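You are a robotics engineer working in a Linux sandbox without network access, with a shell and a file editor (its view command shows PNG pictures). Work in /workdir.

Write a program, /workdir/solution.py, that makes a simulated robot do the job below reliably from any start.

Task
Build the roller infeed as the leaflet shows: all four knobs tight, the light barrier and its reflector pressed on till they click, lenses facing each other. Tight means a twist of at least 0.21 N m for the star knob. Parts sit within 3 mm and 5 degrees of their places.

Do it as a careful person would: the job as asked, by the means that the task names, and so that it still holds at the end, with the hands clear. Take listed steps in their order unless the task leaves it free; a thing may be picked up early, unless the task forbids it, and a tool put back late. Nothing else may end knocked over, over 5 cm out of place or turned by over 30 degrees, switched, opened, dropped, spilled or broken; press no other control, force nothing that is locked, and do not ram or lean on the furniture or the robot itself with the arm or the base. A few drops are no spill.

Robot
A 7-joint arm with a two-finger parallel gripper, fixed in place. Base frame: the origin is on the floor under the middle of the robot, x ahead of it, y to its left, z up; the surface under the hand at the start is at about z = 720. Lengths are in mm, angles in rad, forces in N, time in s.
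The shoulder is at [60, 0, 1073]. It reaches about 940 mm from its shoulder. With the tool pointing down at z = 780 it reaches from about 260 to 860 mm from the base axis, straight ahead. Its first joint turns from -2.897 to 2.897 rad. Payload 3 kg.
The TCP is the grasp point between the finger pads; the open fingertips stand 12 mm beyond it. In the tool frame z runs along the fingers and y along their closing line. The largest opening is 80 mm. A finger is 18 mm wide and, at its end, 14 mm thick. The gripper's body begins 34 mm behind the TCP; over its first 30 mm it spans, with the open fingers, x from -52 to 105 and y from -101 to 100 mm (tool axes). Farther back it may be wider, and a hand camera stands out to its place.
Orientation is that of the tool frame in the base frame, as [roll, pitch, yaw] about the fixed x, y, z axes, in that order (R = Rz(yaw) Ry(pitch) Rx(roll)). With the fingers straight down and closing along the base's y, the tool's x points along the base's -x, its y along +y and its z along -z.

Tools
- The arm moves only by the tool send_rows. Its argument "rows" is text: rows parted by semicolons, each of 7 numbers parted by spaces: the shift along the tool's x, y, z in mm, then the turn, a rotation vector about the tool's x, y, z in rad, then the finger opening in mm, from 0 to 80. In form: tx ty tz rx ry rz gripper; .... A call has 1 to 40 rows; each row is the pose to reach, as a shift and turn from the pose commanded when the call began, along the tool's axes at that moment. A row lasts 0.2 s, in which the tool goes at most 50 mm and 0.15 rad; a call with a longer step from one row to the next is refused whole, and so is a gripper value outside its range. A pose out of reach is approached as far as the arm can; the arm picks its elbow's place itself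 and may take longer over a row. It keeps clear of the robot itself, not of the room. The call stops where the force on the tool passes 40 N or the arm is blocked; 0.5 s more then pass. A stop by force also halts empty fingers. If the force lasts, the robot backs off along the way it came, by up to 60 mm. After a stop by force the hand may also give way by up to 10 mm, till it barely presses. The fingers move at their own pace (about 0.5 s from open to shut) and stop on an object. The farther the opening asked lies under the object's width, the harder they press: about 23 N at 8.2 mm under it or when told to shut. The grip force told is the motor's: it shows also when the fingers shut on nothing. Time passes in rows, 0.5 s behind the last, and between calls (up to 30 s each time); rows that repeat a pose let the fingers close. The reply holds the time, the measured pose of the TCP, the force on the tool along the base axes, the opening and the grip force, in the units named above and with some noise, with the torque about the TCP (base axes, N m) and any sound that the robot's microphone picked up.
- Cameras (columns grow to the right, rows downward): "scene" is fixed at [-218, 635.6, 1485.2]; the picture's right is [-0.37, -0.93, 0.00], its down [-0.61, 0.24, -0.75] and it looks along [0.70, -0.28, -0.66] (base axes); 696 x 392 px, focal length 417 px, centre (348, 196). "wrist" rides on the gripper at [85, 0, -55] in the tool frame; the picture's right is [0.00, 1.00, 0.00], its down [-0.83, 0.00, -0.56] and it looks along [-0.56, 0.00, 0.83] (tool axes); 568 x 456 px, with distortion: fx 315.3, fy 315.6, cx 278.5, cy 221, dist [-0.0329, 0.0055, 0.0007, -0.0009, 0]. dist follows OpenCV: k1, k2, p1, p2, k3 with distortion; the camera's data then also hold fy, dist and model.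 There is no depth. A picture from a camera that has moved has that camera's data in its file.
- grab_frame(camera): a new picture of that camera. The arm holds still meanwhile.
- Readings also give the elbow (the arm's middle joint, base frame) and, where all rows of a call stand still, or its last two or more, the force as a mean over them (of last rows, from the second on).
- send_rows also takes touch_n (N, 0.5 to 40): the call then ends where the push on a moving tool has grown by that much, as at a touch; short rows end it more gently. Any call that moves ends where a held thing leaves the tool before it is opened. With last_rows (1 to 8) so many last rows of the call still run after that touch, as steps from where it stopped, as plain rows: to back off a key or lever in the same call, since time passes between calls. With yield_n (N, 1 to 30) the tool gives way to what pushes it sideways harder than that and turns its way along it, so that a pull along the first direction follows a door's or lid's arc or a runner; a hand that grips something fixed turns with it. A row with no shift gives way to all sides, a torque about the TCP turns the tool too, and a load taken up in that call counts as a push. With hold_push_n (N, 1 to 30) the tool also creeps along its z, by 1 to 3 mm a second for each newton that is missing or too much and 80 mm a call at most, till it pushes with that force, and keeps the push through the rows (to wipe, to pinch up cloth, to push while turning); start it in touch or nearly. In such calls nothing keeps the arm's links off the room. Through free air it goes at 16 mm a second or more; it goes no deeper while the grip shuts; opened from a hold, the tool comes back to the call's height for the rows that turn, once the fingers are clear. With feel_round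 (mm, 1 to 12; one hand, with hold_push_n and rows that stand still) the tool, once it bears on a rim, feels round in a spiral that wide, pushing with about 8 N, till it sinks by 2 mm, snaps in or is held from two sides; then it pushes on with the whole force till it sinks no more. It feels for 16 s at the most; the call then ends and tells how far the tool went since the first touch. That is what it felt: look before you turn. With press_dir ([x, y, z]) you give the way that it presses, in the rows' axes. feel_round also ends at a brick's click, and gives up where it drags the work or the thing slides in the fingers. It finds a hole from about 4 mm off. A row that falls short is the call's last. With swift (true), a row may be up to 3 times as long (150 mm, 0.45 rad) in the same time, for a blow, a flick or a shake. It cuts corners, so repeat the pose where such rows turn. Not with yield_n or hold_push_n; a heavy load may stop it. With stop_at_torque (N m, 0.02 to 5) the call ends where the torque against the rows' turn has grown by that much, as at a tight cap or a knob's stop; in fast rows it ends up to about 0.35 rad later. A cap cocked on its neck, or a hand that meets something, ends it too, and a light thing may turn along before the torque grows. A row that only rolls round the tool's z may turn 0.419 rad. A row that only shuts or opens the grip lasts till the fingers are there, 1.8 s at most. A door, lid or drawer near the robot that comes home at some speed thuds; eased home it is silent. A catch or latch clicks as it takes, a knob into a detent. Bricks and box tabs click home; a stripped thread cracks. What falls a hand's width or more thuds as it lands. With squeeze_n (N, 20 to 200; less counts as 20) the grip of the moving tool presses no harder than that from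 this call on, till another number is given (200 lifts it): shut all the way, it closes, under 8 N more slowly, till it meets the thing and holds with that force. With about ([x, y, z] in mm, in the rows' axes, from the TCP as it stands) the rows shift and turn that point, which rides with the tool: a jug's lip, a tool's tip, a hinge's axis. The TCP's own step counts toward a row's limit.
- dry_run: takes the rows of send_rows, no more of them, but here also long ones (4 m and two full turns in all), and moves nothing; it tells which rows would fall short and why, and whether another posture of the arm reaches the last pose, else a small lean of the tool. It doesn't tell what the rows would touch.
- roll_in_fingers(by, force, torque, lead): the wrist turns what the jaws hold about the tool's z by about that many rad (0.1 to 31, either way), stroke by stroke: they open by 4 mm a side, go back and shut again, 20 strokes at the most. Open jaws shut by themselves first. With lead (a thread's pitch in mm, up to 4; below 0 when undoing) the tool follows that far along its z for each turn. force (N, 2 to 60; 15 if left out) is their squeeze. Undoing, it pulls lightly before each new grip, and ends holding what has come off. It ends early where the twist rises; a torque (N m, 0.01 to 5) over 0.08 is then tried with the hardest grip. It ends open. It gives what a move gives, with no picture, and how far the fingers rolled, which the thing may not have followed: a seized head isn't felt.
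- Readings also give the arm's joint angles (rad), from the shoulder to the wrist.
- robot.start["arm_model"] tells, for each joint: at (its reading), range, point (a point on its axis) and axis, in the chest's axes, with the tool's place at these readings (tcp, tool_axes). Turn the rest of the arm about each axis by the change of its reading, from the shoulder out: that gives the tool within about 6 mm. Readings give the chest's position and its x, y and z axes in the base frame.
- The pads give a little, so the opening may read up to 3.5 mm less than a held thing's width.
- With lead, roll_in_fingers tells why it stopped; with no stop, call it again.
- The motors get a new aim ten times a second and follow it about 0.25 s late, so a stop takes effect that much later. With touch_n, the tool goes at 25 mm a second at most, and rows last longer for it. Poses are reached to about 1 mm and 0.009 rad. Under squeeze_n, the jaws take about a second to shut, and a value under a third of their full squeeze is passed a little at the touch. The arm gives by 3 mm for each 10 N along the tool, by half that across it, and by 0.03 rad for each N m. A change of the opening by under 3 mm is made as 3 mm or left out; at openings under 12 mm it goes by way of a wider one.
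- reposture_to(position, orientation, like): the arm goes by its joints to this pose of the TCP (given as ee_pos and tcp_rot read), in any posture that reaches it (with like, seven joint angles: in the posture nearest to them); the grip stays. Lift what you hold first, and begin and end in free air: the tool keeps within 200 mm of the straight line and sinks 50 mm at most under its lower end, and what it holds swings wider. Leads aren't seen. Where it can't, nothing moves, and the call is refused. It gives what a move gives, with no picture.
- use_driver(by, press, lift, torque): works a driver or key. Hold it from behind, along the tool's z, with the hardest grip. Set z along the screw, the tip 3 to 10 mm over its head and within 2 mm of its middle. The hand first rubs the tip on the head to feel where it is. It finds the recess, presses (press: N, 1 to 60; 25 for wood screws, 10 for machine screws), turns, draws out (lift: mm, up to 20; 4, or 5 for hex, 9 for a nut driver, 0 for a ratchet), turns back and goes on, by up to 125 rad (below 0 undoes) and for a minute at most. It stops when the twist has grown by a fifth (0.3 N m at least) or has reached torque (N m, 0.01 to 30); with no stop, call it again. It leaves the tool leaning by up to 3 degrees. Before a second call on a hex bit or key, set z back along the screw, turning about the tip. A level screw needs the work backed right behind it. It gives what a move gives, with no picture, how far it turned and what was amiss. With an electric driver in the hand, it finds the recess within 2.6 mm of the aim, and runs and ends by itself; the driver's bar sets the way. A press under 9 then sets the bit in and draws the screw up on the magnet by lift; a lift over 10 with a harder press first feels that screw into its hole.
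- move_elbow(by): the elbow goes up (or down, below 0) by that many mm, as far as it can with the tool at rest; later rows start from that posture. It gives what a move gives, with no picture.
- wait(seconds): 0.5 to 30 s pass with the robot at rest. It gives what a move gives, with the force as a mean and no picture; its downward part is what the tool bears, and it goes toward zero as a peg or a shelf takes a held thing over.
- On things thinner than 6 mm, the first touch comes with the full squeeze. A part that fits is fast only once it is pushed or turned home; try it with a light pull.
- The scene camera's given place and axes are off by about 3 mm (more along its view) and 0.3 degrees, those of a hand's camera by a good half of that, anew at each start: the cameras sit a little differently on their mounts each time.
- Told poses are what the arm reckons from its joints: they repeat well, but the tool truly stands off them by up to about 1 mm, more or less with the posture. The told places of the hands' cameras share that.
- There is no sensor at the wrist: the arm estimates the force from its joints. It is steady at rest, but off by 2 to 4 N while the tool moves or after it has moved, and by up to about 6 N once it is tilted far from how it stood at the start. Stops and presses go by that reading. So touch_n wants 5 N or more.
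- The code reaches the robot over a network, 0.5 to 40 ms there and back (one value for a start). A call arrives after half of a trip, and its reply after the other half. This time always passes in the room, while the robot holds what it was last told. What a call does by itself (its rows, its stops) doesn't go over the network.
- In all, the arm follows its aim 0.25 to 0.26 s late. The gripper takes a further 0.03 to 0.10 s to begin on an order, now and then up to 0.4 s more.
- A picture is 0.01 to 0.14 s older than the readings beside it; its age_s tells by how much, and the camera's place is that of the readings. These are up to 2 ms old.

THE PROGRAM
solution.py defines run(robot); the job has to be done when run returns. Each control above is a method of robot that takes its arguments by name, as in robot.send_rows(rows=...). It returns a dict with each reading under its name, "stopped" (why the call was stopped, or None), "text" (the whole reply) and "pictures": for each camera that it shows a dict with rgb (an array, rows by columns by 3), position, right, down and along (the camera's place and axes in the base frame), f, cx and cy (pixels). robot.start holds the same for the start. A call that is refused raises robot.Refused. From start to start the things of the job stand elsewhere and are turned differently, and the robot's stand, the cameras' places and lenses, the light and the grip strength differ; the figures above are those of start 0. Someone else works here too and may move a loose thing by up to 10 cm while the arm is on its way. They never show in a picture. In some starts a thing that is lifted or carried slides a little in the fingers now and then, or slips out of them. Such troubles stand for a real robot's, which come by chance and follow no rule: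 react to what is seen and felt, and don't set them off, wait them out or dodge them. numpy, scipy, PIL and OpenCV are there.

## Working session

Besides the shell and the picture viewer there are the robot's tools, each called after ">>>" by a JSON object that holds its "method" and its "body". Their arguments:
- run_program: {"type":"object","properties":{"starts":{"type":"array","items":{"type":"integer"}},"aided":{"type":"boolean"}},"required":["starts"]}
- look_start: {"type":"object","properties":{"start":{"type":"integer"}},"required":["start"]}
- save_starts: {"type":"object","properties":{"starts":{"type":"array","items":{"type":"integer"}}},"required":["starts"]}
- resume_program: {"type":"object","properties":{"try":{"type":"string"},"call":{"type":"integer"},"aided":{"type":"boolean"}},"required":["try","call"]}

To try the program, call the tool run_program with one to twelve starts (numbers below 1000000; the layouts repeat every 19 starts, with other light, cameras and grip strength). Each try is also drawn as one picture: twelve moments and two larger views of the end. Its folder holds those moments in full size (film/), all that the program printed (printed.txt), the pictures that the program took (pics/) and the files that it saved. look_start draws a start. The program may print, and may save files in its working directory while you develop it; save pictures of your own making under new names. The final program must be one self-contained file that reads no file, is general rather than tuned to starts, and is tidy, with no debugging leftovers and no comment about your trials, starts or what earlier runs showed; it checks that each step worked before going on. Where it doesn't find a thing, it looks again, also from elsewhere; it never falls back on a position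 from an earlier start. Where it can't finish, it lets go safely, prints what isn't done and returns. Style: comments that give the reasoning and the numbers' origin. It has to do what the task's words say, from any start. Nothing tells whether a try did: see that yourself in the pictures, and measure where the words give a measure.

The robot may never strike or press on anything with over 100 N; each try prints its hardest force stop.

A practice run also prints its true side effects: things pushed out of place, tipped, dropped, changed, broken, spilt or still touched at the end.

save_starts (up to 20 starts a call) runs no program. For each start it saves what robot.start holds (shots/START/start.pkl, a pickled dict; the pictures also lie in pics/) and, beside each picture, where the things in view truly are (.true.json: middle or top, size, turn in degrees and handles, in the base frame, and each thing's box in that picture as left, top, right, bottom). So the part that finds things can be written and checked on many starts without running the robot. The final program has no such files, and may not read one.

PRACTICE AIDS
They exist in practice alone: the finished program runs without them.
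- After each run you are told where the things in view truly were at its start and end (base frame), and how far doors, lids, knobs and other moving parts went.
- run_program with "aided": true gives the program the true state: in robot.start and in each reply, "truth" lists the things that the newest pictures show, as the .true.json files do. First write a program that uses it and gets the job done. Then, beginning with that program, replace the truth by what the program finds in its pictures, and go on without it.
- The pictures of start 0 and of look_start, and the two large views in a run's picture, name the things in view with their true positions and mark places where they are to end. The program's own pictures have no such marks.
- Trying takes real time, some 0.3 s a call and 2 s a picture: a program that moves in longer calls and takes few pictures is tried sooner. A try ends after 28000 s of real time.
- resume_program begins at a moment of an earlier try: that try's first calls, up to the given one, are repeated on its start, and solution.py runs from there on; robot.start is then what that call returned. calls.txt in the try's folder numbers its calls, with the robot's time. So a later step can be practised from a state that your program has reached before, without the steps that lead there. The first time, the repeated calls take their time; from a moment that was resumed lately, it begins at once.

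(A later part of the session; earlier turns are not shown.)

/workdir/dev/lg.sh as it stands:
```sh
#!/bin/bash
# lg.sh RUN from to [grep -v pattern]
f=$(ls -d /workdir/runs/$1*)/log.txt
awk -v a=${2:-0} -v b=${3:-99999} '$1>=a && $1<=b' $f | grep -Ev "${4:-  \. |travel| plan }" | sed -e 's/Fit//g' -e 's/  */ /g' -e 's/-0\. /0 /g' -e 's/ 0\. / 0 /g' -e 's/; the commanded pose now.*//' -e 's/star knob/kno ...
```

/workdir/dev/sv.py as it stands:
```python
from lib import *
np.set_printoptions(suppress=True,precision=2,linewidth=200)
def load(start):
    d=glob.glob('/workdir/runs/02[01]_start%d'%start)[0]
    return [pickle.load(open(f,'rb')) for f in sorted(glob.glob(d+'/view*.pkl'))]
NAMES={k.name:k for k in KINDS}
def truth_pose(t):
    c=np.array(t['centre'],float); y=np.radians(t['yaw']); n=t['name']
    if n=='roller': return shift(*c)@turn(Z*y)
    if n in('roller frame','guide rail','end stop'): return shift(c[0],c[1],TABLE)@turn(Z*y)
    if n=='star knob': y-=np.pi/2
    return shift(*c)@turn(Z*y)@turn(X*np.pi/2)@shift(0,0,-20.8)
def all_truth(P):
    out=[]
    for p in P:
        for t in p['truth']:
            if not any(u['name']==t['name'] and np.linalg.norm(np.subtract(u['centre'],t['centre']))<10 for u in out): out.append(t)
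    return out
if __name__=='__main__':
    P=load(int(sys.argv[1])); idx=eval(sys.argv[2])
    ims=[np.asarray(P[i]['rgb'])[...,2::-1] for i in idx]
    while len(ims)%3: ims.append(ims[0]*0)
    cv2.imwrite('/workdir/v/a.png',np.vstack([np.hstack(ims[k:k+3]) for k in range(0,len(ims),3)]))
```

```bash
cd /workdir; W=200 dev/lg.sh 041_start113 172 300 "travel|  \. (repo|send [0-9]+ +\[)|confirm \[(guide|refl|light|star)|plan \[\[\]|review|search|plan \[\[(star|refl|light|guide)" | head -50
```

```text
173 === FILL seat6 end stop
173 plan [[end stop@[881.8 272.9 752.4]] seat6] -> [end stop@[881.8 272.9 752.4] Move(hold [ 0 0. 55. 2.22 -2.22 0 ] w18 take 33.8 leave 33.8 goal [671.16 294.96 732.09 0 0 -0.83] lean 0 SEAT)] 
173 plan [[end stop@[881.8 272.9 752.4]] seat6] -> [end stop@[881.8 272.9 752.4] Move(hold [ 0 0. 55. 2.22 -2.22 0 ] w18 take 33.8 leave 33.8 goal [671.16 294.96 732.09 0 0 -0.83] lean 0 SEAT)] 
177 confirm [end stop@[882.5 273.1 752.4] [v177]] -> True [(0.83/322) (0.75/322)]x7 moved [ 0.67 -0.04 0 0 0 0 ] truth off [ 0.5 1.1 -0.6] yaw -155.0 tilt 0
177 plan [[end stop@[882.5 273.1 752.4]] seat6] -> [end stop@[882.5 273.1 752.4] Move(hold [ 0 0. 55. 2.22 -2.22 0 ] w18 take 33.8 leave 33.8 goal [671.16 294.96 732.09 0 0 -0.83] lean 0 SEAT)] 
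179 confirm [end stop@[881.2 272.6 752.4] [v177 v179]] -> True [(0.63/744) (0.74/419)]x7 moved [-1.32 0.06 0.01 0 0 0 ] truth off [-0.8 0.6 -0.6] yaw -155.0 tilt 0
180 . send 8 {'touch_n': 8} [880.5, 272.6, 774.9] F [-0.5, -0.1, 1.8] Tz 0.11 gap 34.2 q3 0.18 
181 . send 3 {'squeeze_n': 200} [880.9, 272.5, 777.5] F [1.2, -0.6, 3.6] Tz 0.14 gap 18.0 q3 0.18 
182 . send 4 {'touch_n': 12} [880.7, 273.0, 789.3] F [0.8, 0.0, -1.5] Tz 0.0 gap 17.7 q3 0.18 
182 lift [14 Move(hold [ 0 0. 55. 2.22 -2.22 0 ] w18 take 33.8 leave 33.8 goal [671.16 294.96 732.09 0 0 -0.83] lean 0 SEAT)] -> True 
183 DROPPED end stop [671. 296. 848.]
184 . send 6 {'touch_n': 15} [671.4, 295.5, 883.2] F [-0.3, 0.4, -1.3] Tz -0.07 gap 37.7 q3 -0.06 
193 find_missing [[v188 v190 v193] [[671.4 296. 720. 0 0. 0 ] [480 480 72]]] -> True [(0.79/518) (0.21/169)]x12 missing []; last [('knob@[793. 210.3 732.1]', array([0. , 0.98, 0.21]), 'truth off [-1. 
193 plan [[end stop@[722.7 255.6 728.9]] seat6] -> [end stop@[722.7 255.6 728.9] Move(hold [ -8. -42. 32.5 -1.21 1.21 -1.21] w66 take 76 leave 80 goal [639.31 200.39 728.9 0.26 1.56 -0.26] lean 0 stop
193 plan [[end stop@[722.7 255.6 728.9]] seat6] -> [end stop@[722.7 255.6 728.9] Move(hold [ -8. -42. 32.5 -1.21 1.21 -1.21] w66 take 76 leave 80 goal [639.31 200.39 728.9 0.26 1.56 -0.26] lean 0 stop
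195 confirm [end stop@[722.7 255.6 728.9] [v195]] -> True [(0.73/264) (0.71/265)]x7 moved [ 0 0. 0.02 0 0 0 ] truth off [-0.3 0.6 -0.1] yaw -83.0 tilt 90
195 plan [[end stop@[722.7 255.6 728.9]] seat6] -> [end stop@[722.7 255.6 728.9] Move(hold [ -8. -42. 32.5 -1.21 1.21 -1.21] w66 take 76 leave 80 goal [639.3 200.37 728.9 0.26 1.56 -0.26] lean 0 stop)
197 confirm [end stop@[722. 255.3 728.9] [v195 v197]] -> True [(0.64/543) (0.69/280)]x7 moved [ 0.01 -0.74 -0.24 0 0 0 ] truth off [-1. 0.3 -0.1] yaw -83.0 tilt 90
198 . send 9 {'touch_n': 8} [691.3, 228.0, 736.8] F [-0.6, -0.5, 1.2] Tz 0.26 gap 75.7 q3 -0.25 
199 . send 3 {'squeeze_n': 200} [691.3, 228.1, 736.8] F [-0.2, -0.6, 1.2] Tz 0.21 gap 65.8 q3 -0.25 
200 . send 4 {'touch_n': 12} [690.8, 227.4, 750.8] F [0.4, -0.5, -2.0] Tz 0.08 gap 65.8 q3 -0.26 
200 lift [14 Move(hold [ -8. -42. 32.5 -1.21 1.21 -1.21] w66 take 76 leave 80 goal [639.3 200.37 728.9 0.26 1.56 -0.26] lean 0 stop)] -> True 
202 see_hold [v202]  [(0.55/222) (0.68/219)]x12 slid [-1.18 0.22 0 0 0.01 0.01] truth off [0.1 0.7 0.1] yaw 116.0 tilt 90
203 . send 5 {'touch_n': 15} [657.2, 150.1, 743.9] F [-0.6, 1.1, -1.3] Tz 0.22 gap 65.8 q3 -0.15 
204 see_hold [v204]  [(0.66/218) (0.66/218)]x12 slid [-0.08 0.19 -0.17 0 0. 0 ] truth off [-0.6 0.3 0.1] yaw -170.0 tilt 90
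205 . send 2 {'touch_n': 15} [657.1, 149.9, 744.4] F [-0.4, 1.2, -1.1] Tz 0.22 gap 65.8 q3 -0.15 
206 . send 8 {'touch_n': 6} [656.9, 150.0, 737.0] F [0.6, 0.2, 0.7] Tz 0.2 gap 65.8 q3 -0.16 stopped in row 7: touch
206 lower [[639.3 200.37 728.9 0.26 1.56 -0.26] 1.50]  off [-0.24 0.22 -0.12 0 0 0 ]
209 confirm [end stop@[670.2 190.7 728.9] [v209]] -> True [(0.78/276) (0.74/277)]x7 moved [0 0.73 -0.03 0 0. 0 ] truth off [-0.8 0.7 -0.1] yaw -87.0 tilt 90
209 plan [[end stop@[670.2 190.7 728.9]] seat6] -> [end stop@[670.2 190.7 728.9] Move(hold [ -9.9 -51.9 32.5 0.73 1.76 1.76] w66 take 80 leave 80 goal [481.63 357.45 786.43 -0.8 1.78 -1.86] lean 51 st
209 plan [[end stop@[670.2 190.7 728.9]] seat6] -> [end stop@[670.2 190.7 728.9] Move(hold [ -9.9 -51.9 32.5 0.73 1.76 1.76] w66 take 80 leave 80 goal [481.63 357.45 786.43 -0.8 1.78 -1.86] lean 51 st
212 confirm [end stop@[670.6 190.1 728.9] [v212]] -> True [(0.73/323) (0.68/322)]x7 moved [ 0 -0.4 0.57 0 0 0 ] truth off [-0.4 0.1 -0.1] yaw -87.0 tilt 90
212 plan [[end stop@[670.6 190.1 728.9]] seat6] -> [end stop@[670.6 190.1 728.9] Move(hold [ -9.9 -51.9 32.5 0.73 1.76 1.76] w66 take 80 leave 80 goal [481.63 357.45 786.43 -0.8 1.78 -1.86] lean 51 st
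214 confirm [end stop@[670.4 190.1 728.9] [v212 v214]] -> True [(0.70/629) (0.68/307)]x7 moved [ 0 -0.12 -0.15 0 0 0 ] truth off [-0.6 0.1 -0.1] yaw -87.0 tilt 90
215 . send 8 {'touch_n': 8} [653.5, 141.1, 738.5] F [0.7, -0.6, 0.6] Tz -0.1 gap 79.8 q3 0.70 
216 . send 3 {'squeeze_n': 200} [653.4, 141.0, 738.4] F [0.6, -0.8, 0.5] Tz -0.07 gap 65.8 q3 0.70 
217 . send 4 {'touch_n': 12} [653.7, 141.7, 752.8] F [0.3, 0.4, -3.3] Tz -0.2 gap 65.8 q3 0.70 
217 lift [14 Move(hold [ -9.9 -51.9 32.5 0.73 1.76 1.76] w66 take 80 leave 80 goal [481.63 357.45 786.43 -0.8 1.78 -1.86] lean 51 stop)] -> True 
220 see_hold [v220]  [(0.68/192) (0.98/189)]x2 slid [ 0.02 -0.39 0.08 -0.01 0.03 0 ] truth off [ 0.3 0.7 -0.4] yaw 43.0 tilt 90
221 . send 3 {'touch_n': 15} [514.6, 342.7, 845.7] F [-0.8, 0.3, -0.6] Tz 0.32 gap 65.8 q3 0.99 
222 see_hold [v222]  [(0.98/183) (0.98/183)]x2 slid [-0.05 0.06 0.03 0 0. 0 ] truth off [0.3 1.2 0.1] yaw 42.0 tilt 90
223 . send 2 {'touch_n': 15} [514.7, 342.7, 845.7] F [-0.9, 0.3, -0.6] Tz 0.32 gap 65.8 q3 0.99 
224 . send 8 {'touch_n': 6} [515.1, 343.4, 836.8] F [-2.1, -0.1, 1.7] Tz 0.42 gap 65.8 q3 0.98 stopped in row 7: touch
224 lower [[481.63 357.45 786.43 -0.8 1.78 -1.86] 1.50]  off [-0.3 0.14 0.05 0 0 0 ]
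227 confirm [end stop@[503.5 333.5 786.4] [v227]] -> False [(0.10/174) (0.16/164)]x7 moved [0. 0 0. 0 0. 0.] truth off [13.5 6.5 25.4] yaw 42.0 tilt 90
228 . send 6 {'touch_n': 15} [535.3, 362.0, 893.0] F [-0.9, 0.5, -0.2] Tz 0.31 gap 79.8 q3 0.95 
236 confirm [end stop@[490. 327.3 760.6] [v236 v231 v233]] -> True [(0.20/603) (0.80/234)]x6 moved [11.29 27.41 -4.48 0.01 0.01 -0.83] truth off [ 0 0.3 -0.4] yaw 42.0 tilt 90
236 find_missing [[v231 v233 v236] [[481.63 357.45 720. 0 0. 0 ] [480 480 72]]] -> True [(0.85/819) (0.41/900)]x6 missing []; last [('guide rail@[439.1 273.6 734. ]', array([0., 0., 1.]), 'truth off [
236 plan [[end stop@[490. 327.3 760.6]] seat6] -> [end stop@[490. 327.3 760.6] Move(hold [ 2.83 -2.83 32.5 0.73 -1.76 -1.76] w66 take 80 leave 80 goal [525.21 309.38 786.44 -1.53 -0.5 0.66] lean 51 st
236 plan [[end stop@[490. 327.3 760.6]] seat6] -> [end stop@[490. 327.3 760.6] Move(hold [ 2.83 -2.83 32.5 0.73 -1.76 -1.76] w66 take 80 leave 80 goal [525.21 309.38 786.44 -1.53 -0.5 0.66] lean 51 st
```

```bash
cd /workdir; W=220 dev/lg.sh 041_start113 236 430 "travel|  \. (repo|send [0-9]+ +\[)|confirm \[(guide|refl|light|star)|plan |review|search|see_hold|touch_n|find_m" | cut -c1-220 | head -50; cd dev; python rv.py 041_start113 "[222,227,231,233,236,238]" 1.15 raw
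```

```text
236 confirm [end stop@[490. 327.3 760.6] [v236 v231 v233]] -> True [(0.20/603) (0.80/234)]x6 moved [11.29 27.41 -4.48 0.01 0.01 -0.83] truth off [ 0 0.3 -0.4] yaw 42.0 tilt 90
238 confirm [end stop@[489.4 326.9 760.6] [v238]] -> True [(0.94/232) (0.91/234)]x6 moved [ 0.43 0.57 -0.08 0 0 0 ] truth off [-0.6 -0.1 -0.4] yaw 42.0 tilt 90
240 confirm [end stop@[489.6 326.8 760.6] [v238 v240]] -> True [(0.79/453) (0.57/223)]x6 moved [ 0.04 0.06 0.15 0 0 0 ] truth off [-0.4 -0.2 -0.4] yaw 42.0 tilt 90
242 . send 3 {'squeeze_n': 200} [490.6, 327.8, 764.5] F [-0.5, 0.3, 1.0] Tz 0.1 gap 65.8 q3 -0.01 
243 lift [14 Move(hold [ 2.83 -2.83 32.5 0.73 -1.76 -1.76] w66 take 80 leave 80 goal [525.21 309.38 786.44 -1.53 -0.5 0.66] lean 51 stop)] -> True 
249 lower [[525.21 309.38 786.44 -1.53 -0.5 0.66] 1.50]  off [ 0.1 0.8 -0.2 0 0 0 ]
252 confirm [end stop@[503.4 333.3 786.4] [v252]] -> False [(0.08/219) (0.08/223)]x7 moved [0. 0 0. 0 0. 0.] truth off [14.4 12.3 26.4] yaw -141.0 tilt 92
261 confirm [end stop@[503.4 333.3 786.4] [v261 v256 v258]] -> False [(0.16/559) (0.30/178)]x7 moved [0. 0 0. 0 0. 0.] truth off [14.4 12.3 26.4] yaw -141.0 tilt 92
264 confirm [end stop@[488.3 321.3 759.7] [v264]] -> True [(0.73/207) (0.79/208)]x6 moved [-0.02 -0.01 -0.28 0 0 0. ] truth off [-0.7 0.3 -0.3] yaw -141.0 tilt 92
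266 confirm [end stop@[488.6 321.7 759.7] [v264 v266]] -> True [(0.80/527) (0.81/324)]x6 moved [ 0.34 0.51 -0.09 0 0 0 ] truth off [-0.4 0.7 -0.3] yaw -141.0 tilt 92
268 . send 3 {'squeeze_n': 200} [516.2, 346.2, 786.6] F [-3.2, -4.2, 4.9] Tz 0.31 gap 66.1 q3 -0.02 
269 lift [14 Move(hold [-1.04 45.86 32.5 -0.27 2.08 -2.08] w66 take 76 leave 80 goal [626.69 489.35 786.22 1.53 0.51 0.66] lean 21 stop)] -> True 
275 lower [[626.69 489.35 786.22 1.53 0.51 0.66] 1.50]  off [ 0.72 -0.29 -0.6 0 0 0 ]
278 confirm [end stop@[648.5 465.4 786.2] [v278]] -> False [(0.19/224) (0.18/224)]x7 moved [0. 0 0. 0 0. 0.] truth off [-17.5 -17.6 28.2] yaw -138.0 tilt 90
286 confirm [end stop@[648.5 465.4 786.2] [v281 v283 v286]] -> False [(0.20/585) (0.24/223)]x6 moved [0. 0 0. 0 0. 0.] truth off [-17.5 -17.6 28.2] yaw -138.0 tilt 90
289 confirm [end stop@[665.8 483. 758.3] [v289]] -> True [(0.88/233) (0.86/233)]x6 moved [-0.34 -0.51 -0.31 0 0 0. ] truth off [-0.2 0 0.3] yaw -138.0 tilt 90
291 confirm [end stop@[665.7 483. 758.2] [v289 v291]] -> True [(0.79/429) (0.60/201)]x6 moved [ 0.07 0.07 0 0 0 0 ] truth off [-0.3 0 0.2] yaw -138.0 tilt 90
293 . send 3 {'squeeze_n': 200} [638.8, 459.0, 784.6] F [-0.4, -0.1, 1.5] Tz 0.07 gap 65.8 q3 0.06 
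294 lift [14 Move(hold [-2. 45.46 32.5 1.53 0.41 0.41] w66 take 80 leave 80 goal [626.36 489.85 786.25 1.53 0.51 0.65] lean 36 stop)] -> True 
300 lower [[626.36 489.85 786.25 1.53 0.51 0.65] 1.50]  off [-0.11 0.38 -0.04 0 0. 0 ]
303 confirm [end stop@[648.2 465.9 786.3] [v303]] -> False [(0.22/299) (0.19/296)]x7 moved [0. 0 0. 0 0. 0.] truth off [-21.8 -20.1 30.3] yaw 45.0 tilt 90
312 confirm [end stop@[648.2 465.9 786.3] [v307 v309 v312]] -> False [(0.24/596) (0.33/238)]x7 moved [0. 0 0. 0 0. 0.] truth off [-21.8 -20.1 30.3] yaw 45.0 tilt 90
315 confirm [end stop@[669.4 487. 757.1] [v315]] -> True [(0.88/234) (0.88/234)]x6 moved [-1.47 -0.2 -0.27 0 0.02 0 ] truth off [-0.6 1. 1.1] yaw 45.0 tilt 90
317 confirm [end stop@[669.8 487.4 756.1] [v315 v317]] -> True [(0.76/417) (0.68/185)]x6 moved [ 0.44 -0.96 0.01 0 0. 0 ] truth off [-0.2 1.4 0.1] yaw 45.0 tilt 90
319 . send 3 {'squeeze_n': 200} [643.1, 460.6, 781.1] F [-0.7, -0.3, 1.4] Tz 0.06 gap 65.8 q3 0.10 
320 lift [14 Move(hold [-2. 45.46 32.5 1.53 0.41 0.41] w66 take 76 leave 80 goal [626.32 490.03 786.28 1.53 0.51 0.65] lean 36 stop)] -> True 
326 lower [[626.32 490.03 786.28 1.53 0.51 0.65] 1.50]  off [ 0.45 -0.78 -0.11 0 0 0. ]
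329 confirm [end stop@[648.1 466.1 786.3] [v329]] -> False [(0.15/290) (0.20/299)]x7 moved [0. 0 0. 0 0. 0.] truth off [-22.9 -22.9 30.3] yaw -135.0 tilt 90
338 confirm [end stop@[648.1 466.1 786.3] [v332 v335 v338]] -> False [(0.22/600) (0.17/230)]x7 moved [0. 0 0. 0 0. 0.] truth off [-22.9 -22.9 30.3] yaw -135.0 tilt 90
341 confirm [end stop@[670.7 489.4 755.8] [v341]] -> True [(0.74/234) (0.80/233)]x6 moved [ 0.07 -0.12 -0.45 0 0 0 ] truth off [-0.3 0.4 -0.2] yaw -135.0 tilt 90
343 confirm [end stop@[671. 489.7 755.4] [v341 v343]] -> True [(0.69/423) (0.74/186)]x6 moved [ 0.24 0.56 -0.01 0 0 0.01] truth off [0 0.7 -0.6] yaw -135.0 tilt 90
352 confirm [end stop@[670.4 488.6 755.4] [v348 v350 v352]] -> True [(0.69/634) (0.73/215)]x6 moved [ 0.61 -1.05 0.34 0 0 0 ] truth off [-0.6 -0.4 -0.6] yaw -135.0 tilt 90
354 confirm [end stop@[671.1 489.5 755.4] [v354]] -> True [(0.79/232) (0.82/231)]x6 moved [-0.58 0.98 -0.16 0 0. 0 ] truth off [ 0.1 0.5 -0.6] yaw -135.0 tilt 90
356 confirm [end stop@[671.1 489.5 755.4] [v354 v356]] -> True [(0.83/396) (0.75/164)]x6 moved [ 0.04 -0.07 -0.03 0 0 0 ] truth off [ 0.1 0.5 -0.6] yaw -135.0 tilt 90
358 . send 3 {'squeeze_n': 200} [644.6, 463.2, 780.6] F [-0.3, -0.3, 1.4] Tz 0.2 gap 65.8 q3 0.02 stops so far: 1, the hardest at 40 N
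359 lift [14 Move(hold [ -2.83 -44.83 32.5 -1.48 0.61 -0.61] w66 take 72 leave 80 goal [481.37 357.39 786.49 -0.8 1.78 -1.86] lean 51 stop)] -> True 
365 lower [[481.37 357.39 786.49 -0.8 1.78 -1.86] 1.50]  off [-0.53 0.23 -0.26 0 0 0 ]
368 confirm [end stop@[503.2 333.4 786.5] [v368]] -> False [(0.06/154) (0.06/166)]x7 moved [0. 0 0. 0 0. 0.] truth off [18.2 15.4 28.5] yaw -142.0 tilt 91
375 confirm [end stop@[485.1 319.1 758.4] [v375 v371 v373]] -> True [(0.27/517) (0.80/149)]x6 moved [18.76 31.07 -1.56 0.01 0.05 -0.9 ] truth off [0.1 1.1 0.4] yaw -142.0 tilt 91
377 confirm [end stop@[484.7 318.5 758.4] [v377]] -> True [(0.73/208) (0.71/209)]x6 moved [ 0.35 0.57 0.21 0 0 0. ] truth off [-0.3 0.5 0.4] yaw -142.0 tilt 91
379 confirm [end stop@[485.2 318.9 758.4] [v377 v379]] -> True [(0.80/530) (0.84/325)]x6 moved [-0.31 -0.48 0.05 0 0 0. ] truth off [0.2 0.9 0.4] yaw -142.0 tilt 91
381 . send 3 {'squeeze_n': 200} [513.8, 343.9, 784.0] F [0.3, 0.9, 0.7] Tz 0.32 gap 65.8 q3 -0.24 stops so far: 1, the hardest at 40 N
382 lift [14 Move(hold [ 1.04 -45.86 32.5 -1.56 -0.21 0.21] w66 take 76 leave 80 goal [669.99 441.81 786.3 -1.46 -0.65 0.5 ] lean 9 stop)] -> True 
388 lower [[669.99 441.81 786.3 -1.46 -0.65 0.5 ] 1.50]  off [ 0.03 -0.17 -0.37 0 0 0 ]
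391 confirm [end stop@[647.2 464.1 786.6] [v391]] -> True [(0.90/323) (0.90/323)]x7 moved [-1.79 -0.5 -0.53 0 0. -0.02] truth off [-0.8 0.1 0.6] yaw 42.0 tilt 90
393 confirm [end stop@[645.5 465.3 786.6] [v393]] -> True [(0.81/318) (0.58/319)]x7 moved [-0.56 -0.07 1.97 0 0 0 ] truth off [-2.5 1.3 0.6] yaw 42.0 tilt 90
395 confirm [end stop@[645.9 464.9 786.6] [v393 v395]] -> True [(0.78/627) (0.50/277)]x7 moved [ 0.08 0.01 -0.48 0 0 0 ] truth off [-2.1 0.9 0.6] yaw 42.0 tilt 90
397 . send 3 {'squeeze_n': 200} [629.8, 478.8, 808.6] F [-0.3, -0.3, 2.5] Tz 0.6 gap 17.7 q3 -0.40 stops so far: 1, the hardest at 40 N
398 lift [14 Move(hold [ 0 -22. 53. -1.93 1.93 0.52] w18 take 33.8 leave 33.8 goal [640. 160. 720. 0 0. -0.31] lean 30 stop)] -> True 
404 lower [[640. 160. 720. 0 0. -0.31] 1.50]  off [-0.24 0.29 1.14 0 0 -0.01]
```

View /workdir/v/a.png

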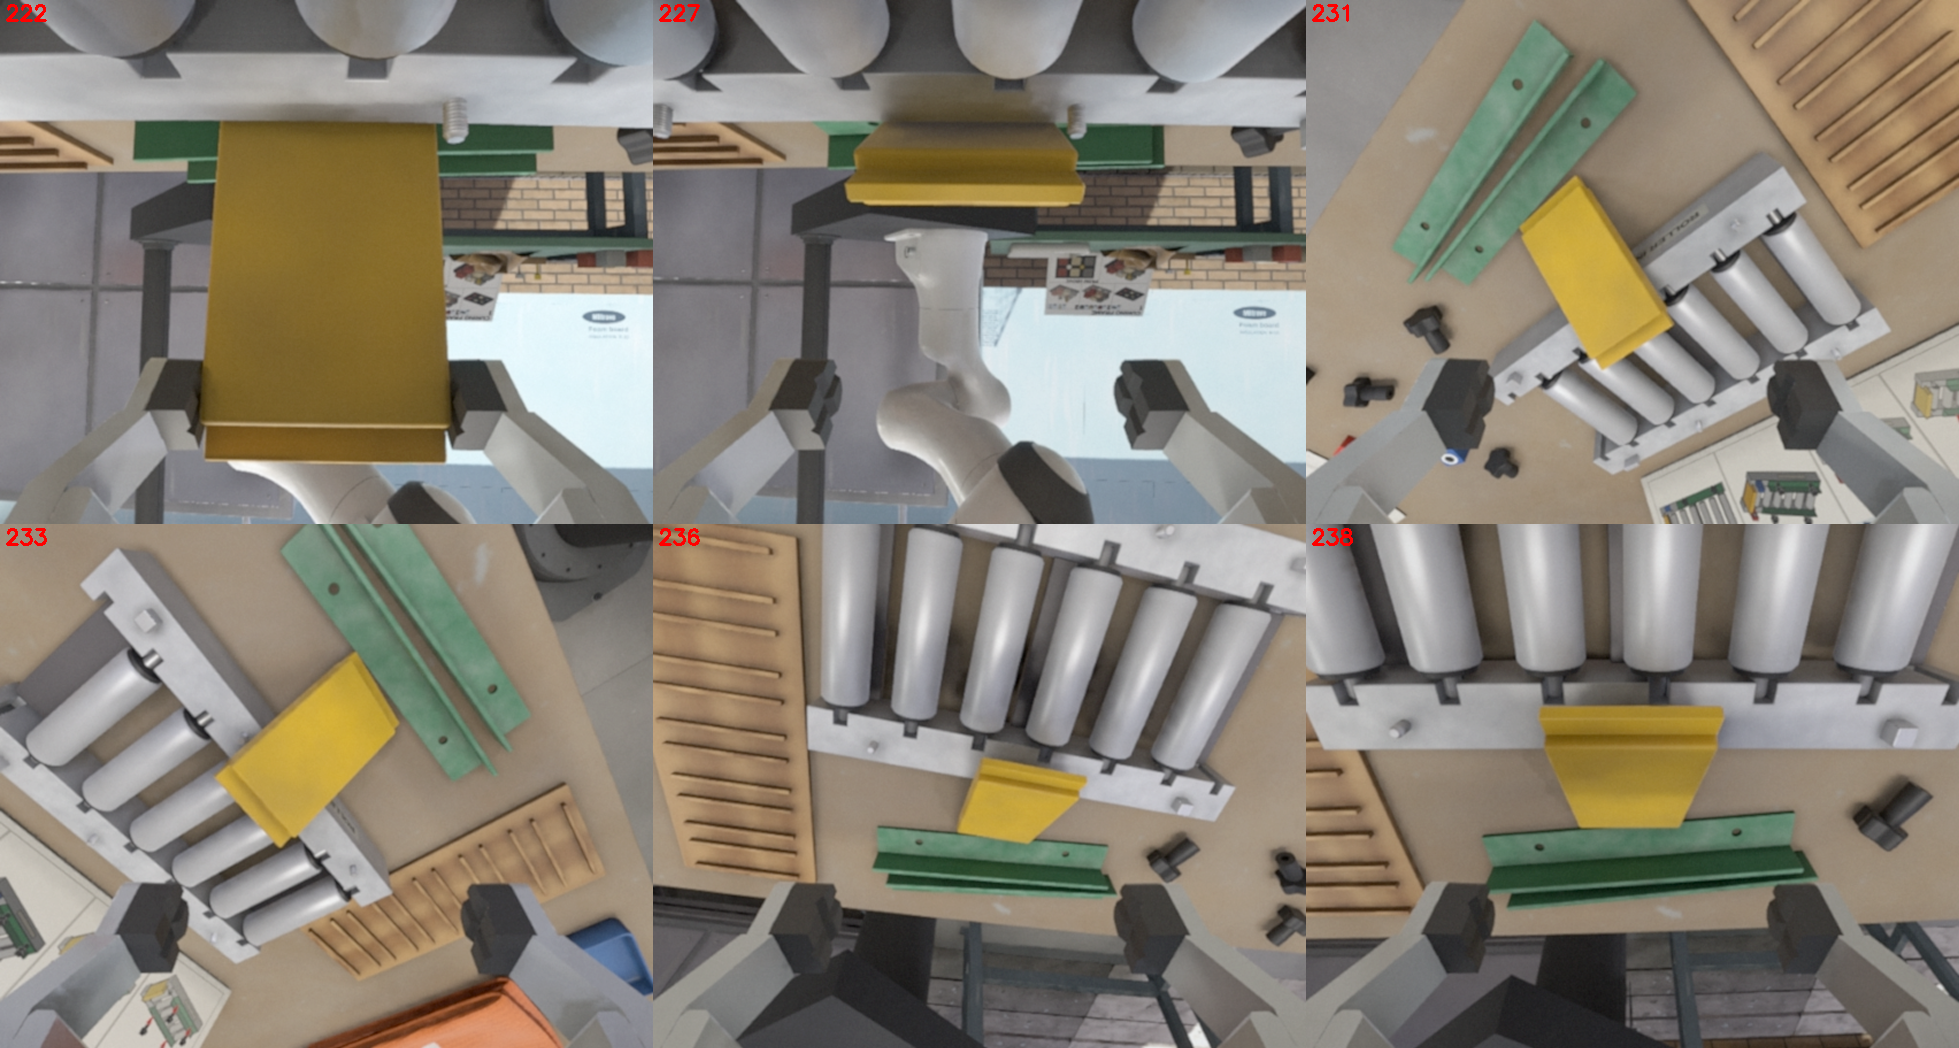

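```bash
cd /workdir; ls; wc -l src/*.py; cat src/10_head.py src/20_shapes.py src/25_parts.py
```

```text
__pycache__
dev
pics
runs
shots
solution.py
src
src_bak_031
src_bak_036
src_old
start0
v
    96 src/10_head.py
   178 src/20_shapes.py
   150 src/25_parts.py
   248 src/30_vision.py
   257 src/35_search.py
   110 src/38_relief.py
   192 src/40_arm.py
   200 src/45_plan.py
   289 src/50_bench.py
   449 src/60_job.py
  2169 total
import collections
import contextlib
import functools
import itertools

import cv2
import numpy as np
from scipy import ndimage
from scipy.spatial.transform import Rotation


class Setback(Exception):
    """A step went wrong in a way that a new look and a new try may mend."""


# ---------------------------------------------------------------------------
# Poses: 4 x 4 matrices, lengths in mm.
# ---------------------------------------------------------------------------

X, Y, Z = np.eye(3)
QUARTER, HALF = np.pi / 2, np.pi  # of a turn
TABLE = 720.0  # height of the bench top, from the task
SHOULDER = np.array([60.0, 0.0, 1073.0])  # from the task


def unit(v):
    v = np.asarray(v, float)
    return v / np.maximum(np.linalg.norm(v, axis=-1, keepdims=True), 1e-9)


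def pose(place=(0, 0, 0), axes=np.eye(3)):
    T = np.eye(4)
    T[:3, :3], T[:3, 3] = axes, place
    return T


def shift(x=0.0, y=0.0, z=0.0):
    return pose((x, y, z))


def turn(vector):
    return pose(axes=Rotation.from_rotvec(np.asarray(vector, float)).as_matrix())


def turn_of(T):
    return Rotation.from_matrix(T[:3, :3]).as_rotvec()


def inverse(T):
    return pose(-T[:3, :3].T @ T[:3, 3], T[:3, :3].T)


def apply(T, points):
    return np.asarray(points, float) @ T[:3, :3].T + T[:3, 3]


def nudge(six):
    """The small move given by a shift and a rotation vector."""
    return shift(*six[:3]) @ turn(six[3:])


def six_of(T):
    return np.r_[T[:3, 3], turn_of(T)]


def turned_about(T, point, vector):
    """T after a turn about a point, both given in the base frame."""
    return shift(*point) @ turn(vector) @ shift(*-np.asarray(point)) @ T


def bearing(v):
    return float(np.arctan2(v[1], v[0]))


def wrap(angle):
    return (angle + np.pi) % (2 * np.pi) - np.pi


def angle_between(a, b):
    return float(np.arccos(np.clip(unit(a) @ unit(b), -1, 1)))


def spaced(a, b, pitch):
    """Even steps from a to b, both included, none longer than the pitch."""
    return np.linspace(a, b, int(np.ceil(np.linalg.norm(np.subtract(b, a)) / pitch)) + 1)


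def level(T):
    """The pose on the bench top under T, with T's heading."""
    return shift(T[0, 3], T[1, 3], TABLE) @ turn(Z * bearing(T[:3, 0]))


def cross2(a, b):
    return a[..., 0] * b[..., 1] - a[..., 1] * b[..., 0]


# ---------------------------------------------------------------------------
# Shapes. Every part is a few prisms, which give its edges, outline and bulk.
# ---------------------------------------------------------------------------

ALONG = {"z": np.eye(4),                         # outline in (x, y)
         "x": pose(axes=np.c_[Y, Z, X]),         # outline in (y, z)
         "y": pose(axes=np.c_[Z, X, Y])}         # outline in (z, x)


class Prism:
    """An outline drawn out from lo to hi along one of the part's axes.

    `edges` names those worth fitting: the "lo" rim, the "hi" rim and the "side" edges.
    A prism that isn't `solid` (a hole's rim) hides nothing.
    """

    def __init__(self, outline, lo, hi, along="z", edges="lo hi side", solid=True):
        xy = np.asarray(outline, float)
        if cross2(xy, np.roll(xy, -1, 0)).sum() < 0:
            xy = xy[::-1]
        self.xy, self.run = xy, np.roll(xy, -1, 0) - xy
        self.lo, self.hi, self.solid, self.T = lo, hi, solid, ALONG[along]
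        count, axes = len(xy), self.T[:3, :3]
        self.low, self.high = (np.c_[xy, np.full(count, h)] @ axes.T for h in (lo, hi))
        side = unit(np.c_[self.run[:, 1], -self.run[:, 0], np.zeros(count)]) @ axes.T
        up, before = np.tile(axes[:, 2], (count, 1)), np.roll(side, 1, 0)
        # Facets that meet at under 45 degrees stand for a curve: they show only as its outline.
        sharp = (side * before).sum(1) < 0.7
        always = np.ones(count, bool)
        kinds = {"lo": (self.low, np.roll(self.low, -1, 0), side, -up, always),
                 "hi": (self.high, np.roll(self.high, -1, 0), side, up, always),
                 "side": (self.low, self.high, side, before, sharp)}
        self.edges = [kinds[name] for name in edges.split()]

    def covers(self, xy):
        """Whether points lie within the outline (by counting crossings)."""
        rise = xy[:, None, 1] - self.xy[:, 1]
        share = rise / np.where(self.run[:, 1] == 0, 1e-12, self.run[:, 1])
        spans = (rise < 0) != (rise < self.run[:, 1])
        return (spans & (xy[:, None, 0] < self.xy[:, 0] + share * self.run[:, 0])).sum(1) % 2 == 1

    def hides(self, points, eye):
        """Whether the prism stands between the points and the eye."""
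        p, d = points @ self.T[:3, :3], (eye - points) @ self.T[:3, :3]
        to = self.xy - p[:, None, :2]
        slant = cross2(d[:, None, :2], self.run) + 1e-12
        t, share = cross2(to, self.run) / slant, cross2(to, d[:, None, :2]) / slant
        height = p[:, None, 2] + t * d[:, None, 2]
        hit = ((t > 0) & (t < 1) & (share >= 0) & (share <= 1)
               & (height > self.lo) & (height < self.hi)).any(1)
        for cap in (self.lo, self.hi):
            t = (cap - p[:, 2]) / (d[:, 2] + 1e-12)
            hit |= (t > 0) & (t < 1) & self.covers(p[:, :2] + t[:, None] * d[:, :2])
        return hit

    def distance(self, points):
        """Distance from the prism's surface, below zero inside."""
        p = points @ self.T[:3, :3]
        to = p[:, None, :2] - self.xy
        share = np.clip((to * self.run).sum(2) / (self.run ** 2).sum(1), 0, 1)
        across = np.linalg.norm(to - share[..., None] * self.run, axis=2).min(1)
        across = np.where(self.covers(p[:, :2]), -across, across)
        along = np.maximum(self.lo - p[:, 2], p[:, 2] - self.hi)
        outside = np.hypot(np.maximum(across, 0), np.maximum(along, 0))
        return outside + np.minimum(np.maximum(across, along), 0)

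    def skin(self, pitch):
        """Points all over the surface, no farther apart than the pitch."""
        rim = np.vstack([spaced(a, a + run, pitch)[:-1] for a, run in zip(self.xy, self.run)])
        cap = np.array(list(itertools.product(*(spaced(a.min(), a.max(), pitch) for a in self.xy.T))))
        cap = cap[self.covers(cap)]
        layers = [*((rim, h) for h in spaced(self.lo, self.hi, pitch)), (cap, self.lo), (cap, self.hi)]
        return apply(self.T, np.vstack([np.c_[xy, np.full(len(xy), h)] for xy, h in layers]))


def rectangle(a0, a1, b0, b1):
    return [(a0, b0), (a1, b0), (a1, b1), (a0, b1)]


def circle(radius, a=0.0, b=0.0, facets=36):
    angle = np.arange(facets) * 2 * np.pi / facets
    return np.c_[a + radius * np.cos(angle), b + radius * np.sin(angle)]


def box(x0, x1, y0, y1, z0, z1, **options):
    return Prism(rectangle(x0, x1, y0, y1), z0, z1, **options)


class Shape:
    """A part's prisms and the name of its colour (see COLOURS)."""

    def __init__(self, colour, *prisms, middle=None):
        self.colour = colour
        self.solids = [p for p in prisms if p.solid]
        self.corners = np.vstack([np.r_[p.low, p.high] for p in self.solids])
        self.middle = (self.corners.min(0) + self.corners.max(0)) / 2 if middle is None else np.array(middle)
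        self.radius = np.linalg.norm(self.corners - self.middle, axis=1).max()
        groups = [group for p in prisms for group in p.edges]
        self.edges = [np.concatenate(column) for column in zip(*groups)]

    def hides(self, points, eye):
        hit = np.zeros(len(points), bool)
        ray = unit(eye - points)
        near = np.linalg.norm(np.cross(self.middle - points, ray), axis=1) < self.radius
        for prism in self.solids if near.any() else ():
            hit[near] |= prism.hides(points[near], eye)
        return hit

    def distance(self, points):
        return np.min([p.distance(points) for p in self.solids], axis=0)

    def apart(self, T, U):
        """How far the shape at T sticks out of the shape at U."""
        return self.distance(apply(inverse(U) @ T, self.corners[::len(self.corners) // 48 + 1])).max()

    def overlaps(self, T, other, U, share=0.12):
        """Whether the shape at T has that share of its bulk in common with another at U."""
        points = apply(inverse(U) @ T, self.probes[0])
        near = ((points > other.corners.min(0) - 1) & (points < other.corners.max(0) + 1)).all(1)
        return near.mean() > share and (other.distance(points[near]) < 0.5).sum() > share * len(points)

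    @functools.cache
    def skin(self, pitch):
        return np.vstack([p.skin(pitch) for p in self.solids])

    def probes(self):
        """Random points in the shape and in a shell round it, to compare with what is seen."""
        low, high = self.corners.min(0) - 8, self.corners.max(0) + 8
        points = np.random.default_rng(0).uniform(low, high, (6000, 3))
        distance = self.distance(points)
        return points[distance < -0.5][:80], points[(distance > 3) & (distance < 8)][:160]

    def edge_points(self, eye, step):
        """Points on the edges that the eye sees, with each edge's direction and outward side."""
        a, b, one, other, sharp = self.edges
        sees_one, sees_other = (((eye - a) * n).sum(1) > 0 for n in (one, other))
        keep = (sees_one != sees_other) | (sees_one & sharp)
        a, run, out = a[keep], (b - a)[keep], unit(one + other)[keep]
        # Even spacing along all the edges, end to end.
        length = np.linalg.norm(run, axis=1)
        ends = np.cumsum(length)
        at = np.arange(step / 2, ends[-1], step) if len(ends) else np.zeros(0)
        k = np.searchsorted(ends, at)
        back = ends[k] - at
        points = a[k] + run[k] * (1 - back / length[k])[:, None]
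        # Corners are rounded in the pictures: stay off the ends of straight edges.
        margin = np.where(length[k] > 5, np.minimum(step / 2, length[k] / 4), 0)
        good = (back >= margin) & (length[k] - back >= margin)
        good &= ~self.hides(points + 0.15 * out[k], eye)
        return points[good], unit(run[k])[good], out[k][good]


def hidden(points, eye, things):
    """Which points lie behind one of these (shape, pose)."""
    hit = np.zeros(len(points), bool)
    for shape, T in things:
        back = inverse(T)
        hit |= shape.hides(apply(back, points), apply(back, eye))
    return hit


class Assembly:
    """Several (shape, pose) whose edges are fitted as one shape's. The first carries the others."""

    def __init__(self, members):
        self.members, self.middle, self.probes = members, members[0][0].middle, members[0][0].probes

    def edge_points(self, eye, step):
        found = []
        for k, (shape, T) in enumerate(self.members):
            points, run, out = shape.edge_points(apply(inverse(T), eye), step)
            points, run, out = apply(T, points), run @ T[:3, :3].T, out @ T[:3, :3].T
            seen = ~hidden(points + 0.6 * out, eye, self.members[:k] + self.members[k + 1:])
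            found.append((points[seen], run[seen], out[seen]))
        return map(np.concatenate, zip(*found))


# ---------------------------------------------------------------------------
# The kit. Its sizes come from fitting these shapes to close wrist pictures;
# where each part goes is what the leaflet shows.
# ---------------------------------------------------------------------------

# The frame: origin on the bench under its middle, x toward the end stop, -y the label's side.
BEAM_TOP = 46.0
SLOTS = -133.0 + 47.0 * np.arange(6)
GROOVE = 141.0
STUDS = [(x, y) for y in (77.0, -77.0) for x in (-109.5, 31.5)]
PEG_X, PEG_Y = 118.0, 79.0  # the square peg is at -y, the flat one at +y
LENS_HEIGHT = 29.0  # over the foot of the light barrier and of the reflector


def frame_shape():
    inner, outer, end, notch_end = 58.1, 89.75, 154.85, 67.55
    beam = [(end, inner), (end, outer), (-end, outer), (-end, inner)]
    for x, half in [*((x, 4.75) for x in SLOTS), (GROOVE, 3.7)]:
        beam += [(x - half, inner), (x - half, notch_end), (x + half, notch_end), (x + half, inner)]
    beams = [Prism(np.array(beam) * [1, side], 0, BEAM_TOP, edges="hi") for side in (1, -1)]
    bars = [box(x - 15, x + 15, -inner, inner, 0, 10, edges="") for x in (-130, 0, 135)]
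    studs = [Prism(circle(3, x, y, 12), BEAM_TOP, BEAM_TOP + 10.5, edges="") for x, y in STUDS]
    pegs = [box(PEG_X - a, PEG_X + a, y - b, y + b, BEAM_TOP, BEAM_TOP + 11, edges="")
            for y, a, b in ((-PEG_Y, 4.6, 4.6), (PEG_Y, 9, 2.5))]
    return Shape("metal", *beams, *bars, *studs, *pegs)


FRAME = frame_shape()

# How a part can lie on the bench, and how often it must then be set down anew before the hand
# can take it the way that it is mounted.
Rest = collections.namedtuple("Rest", "pose stops")
# The middle between the pads, the line along which the jaws close, the width there, a cost for
# choosing it, by how much the TCP may stay short of that middle, and whether the part keeps from
# drooping. The fingertips must get well past the middle of what is round.
Pinch = collections.namedtuple("Pinch", "point across width cost shorts firm", defaults=[range(0, 13, 2), True])


class Kind:
    """A kind of part. Its own z points up once it is mounted.

    rests:  (rotation vector, stops) for each way to lie, and optionally the height of what it lies on
    twins:  rotation vectors that leave the part as it is
    alike:  more that leave only its outline as it is
    double: a move that leaves its outline so nearly as it is that only a close look tells
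    lean:   how far the tool may lean while it mounts the part
    rise:   how far over its seat the part is clear of the frame
    slants: angles by which the jaws may come askew, to reach farther; the part tips to meet the pads
    """

    def __init__(self, name, count, shape, rests, pinches, lean, rise, twins=(), alike=(), double=None, slants=()):
        self.name, self.count, self.shape, self.lean, self.rise = name, count, shape, lean, rise
        self.double = double
        self.slants = [0, *slants, *(-angle for angle in slants)]
        self.pinches = [Pinch(*p) for p in pinches]
        self.twins = [turned_about(np.eye(4), shape.middle, v) for v in (0 * Z, *twins)]
        self.alike = self.twins + [turned_about(np.eye(4), shape.middle, v) for v in alike]
        self.rests, self.looks = [], []
        for vector, stops, *raised in rests:
            T = turn(vector) @ shift(*-shape.middle)
            T = shift(z=sum(raised) - apply(T, shape.corners)[:, 2].min()) @ T
            if not raised:
                self.rests.append(Rest(T, stops))
            if not any(np.allclose((T @ a)[2], U[2]) for a in self.alike for U in self.looks):
                self.looks.append(T)

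    def snapped(self, T, tolerance=1):
        """The level ways to lie that are near T, the nearest first; then T itself.

        A tolerance of 1 is what a fit may be off by: 0.1 rad of tilt, or 6 mm of height.
        """
        if self is ROLLER:  # its spin means nothing: take the one with x level
            across = unit(np.cross(T[:3, 1], Z))
            T = pose(T[:3, 3], np.c_[across, T[:3, 1], np.cross(across, T[:3, 1])])
        middle, near = apply(T, self.shape.middle), []
        for rest in {tuple((look @ a)[2].round(2)): look @ a for look in self.looks for a in self.alike}.values():
            up = T[:3, :3] @ rest[2, :3]
            tilt, drop = angle_between(up, Z), middle[2] - TABLE - apply(rest, self.shape.middle)[2]
            if (off := np.hypot(tilt / 0.1, drop / 6)) < tolerance:
                near.append((off, shift(z=-drop) @ turned_about(T, middle, unit(np.cross(up, Z)) * tilt)))
        return [U for _, U in sorted(near, key=lambda pair: pair[0])] + [T]


def star_outline():
    angle = np.arange(40) * 2 * np.pi / 40
    return (14.3 + 2.15 * np.cos(5 * angle))[:, None] * np.c_[-np.sin(angle), np.cos(angle)]


def sensor_kind(name, colour, width, depth):
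    """A box that looks along its +y and has its socket in its foot."""
    return Kind(name, 1, Shape(colour, box(-width / 2, width / 2, -depth / 2, depth / 2, 0, 41.5)),
                rests=[(0 * X, 0), *((QUARTER * v, 1) for v in (X, -X, Y, -Y)), (HALF * X, 2)],
                pinches=[*(((0, 0, z), across, w, cost + (z < 20))
                           for z in (33.5, 8) for across, w, cost in ((X, width, 0), (Y, depth, 0.5))),
                         ((0, 0, 20.75), Z, 41.5, 1)],
                lean=0.1, rise=11, alike=HALF * np.eye(3))


# Origin at its middle, y along the axle. On their board the rollers lie 6 mm higher, and the
# fingertips clear its ribs with the TCP 4 mm over the axle.
ROLLER = Kind("roller", 6,
              Shape("grey", Prism(circle(15), -51, 51, "y", "side"), Prism(circle(13.6), -52.4, 52.4, "y", "lo hi"),
                    Prism(circle(12.4), -55.3, 55.3, "y", "lo hi"), Prism(circle(3.9, facets=24), -66, 66, "y")),
              rests=[(0 * X, 0), (0 * X, 0, 6)],
              pinches=[*(((0, y, 0), X, 30, abs(y) / 30, (4, 6, 8)) for y in (0, 22, -22, 44, -44)),
                       *(((0, y, 0), X, 7.8, 6, (0, 2, 4, 6, 8), False) for y in (65, -65))],
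              lean=0.6, rise=24, twins=[HALF * Z], slants=(0.15, 0.25, 0.33))
# The others have their origin under the middle of the face that they stand on when mounted.
STOP = Kind("end stop", 1,
            Shape("yellow", Prism([(8.9, 56), (3, 56), (3, 66.6), (-3, 66.6), (-3, 56), (-8.9, 56), (-8.9, -56),
                                   (-3, -56), (-3, -66.6), (3, -66.6), (3, -56), (8.9, -56)], 0, 64.8)),
            rests=[(0 * X, 0), (QUARTER * X, 1), (QUARTER * Y, 2)],
            pinches=[*(((0, y, z), X, 17.8, abs(y) / 60) for y in (0, 22, -22, 44, -44) for z in (53, 12)),
                     *(((0, y, 32.5), Z, 66, 1, range(4, 17, 2)) for y in (0, 42, -42))],
            lean=0.6, rise=34, twins=HALF * np.eye(3), slants=(0.22, 0.44))
# An angle along x with its upright flange at -y, and two holes for the studs.
RAIL = Kind("guide rail", 2,
            Shape("green", Prism([(-16, 0), (16, 0), (16, 3.7), (-12, 3.7), (-12, 27.9), (-16, 27.9)],
                                 -109.8, 109.8, "x"),
                  *(Prism(circle(3.8, x, 3, 16), 0, 3.7, edges="hi", solid=False) for x in (-70.7, 70.7))),
            rests=[(0 * X, 0), (QUARTER * X, np.inf)],  # from its flange it can only be tipped over
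            pinches=[((x, *point), across, 4, abs(x) / 40) for x in (0, 30, -30, 85, -85)
                     for point, across in (((-14, 20), Y), ((8, 2), Z))],
            lean=0.45, rise=11, slants=(0.22, 0.44), double=turned_about(np.eye(4), (0, -16, 0), HALF * unit(Y + Z)))
# It lies on two lobes of its star, level or with its stem on the bench too. Jaws that close
# square to a lobe meet it evenly from both sides.
KNOB = Kind("star knob", 4,
            Shape("black", Prism(circle(7.8), 0, 12, edges="lo side"), Prism(circle(7.4), 12, 28.8, edges="side"),
                  Prism(star_outline(), 28.8, 41.4), middle=(0, 0, 20.7)),
            rests=[(0 * X, 0), (QUARTER * X, 1), ((QUARTER - 0.21) * X, 1), (HALF * X, 2)],
            pinches=[*(((0, 0, z), turn(Z * k * HALF / 5)[:3, 0], width, cost, range(least, 9, 2))
                       for z, width, cost, least in ((35, 31, 0, 4), (8, 15.6, 1, 0)) for k in range(5)),
                     ((0, 0, 20.7), Z, 41.4, 1)],
            lean=0.1, rise=7, twins=[Z * k * 2 * HALF / 5 for k in range(1, 5)])
REFLECTOR = sensor_kind("reflector", "red", 25.7, 15.6)
BARRIER = sensor_kind("light barrier", "blue", 25.7, 19.5)
KINDS = (ROLLER, STOP, RAIL, KNOB, REFLECTOR, BARRIER)

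# The seats in the frame's axes, in the leaflet's order. The rails' flanges face the rollers, and
# the lenses face each other.
Seat = collections.namedtuple("Seat", "kind pose")
SEATS = [*(Seat(ROLLER, shift(x, 0, 37)) for x in SLOTS),
         Seat(STOP, shift(GROOVE, 0, 12)),
         Seat(RAIL, shift(-39, 74, BEAM_TOP)),
         Seat(RAIL, shift(-39, -74, BEAM_TOP) @ turn(HALF * Z)),
         *(Seat(KNOB, shift(x, y, BEAM_TOP + 4)) for x, y in STUDS),
         Seat(REFLECTOR, shift(PEG_X, PEG_Y, BEAM_TOP) @ turn(HALF * Z)),
         Seat(BARRIER, shift(PEG_X, -PEG_Y, BEAM_TOP))]
```

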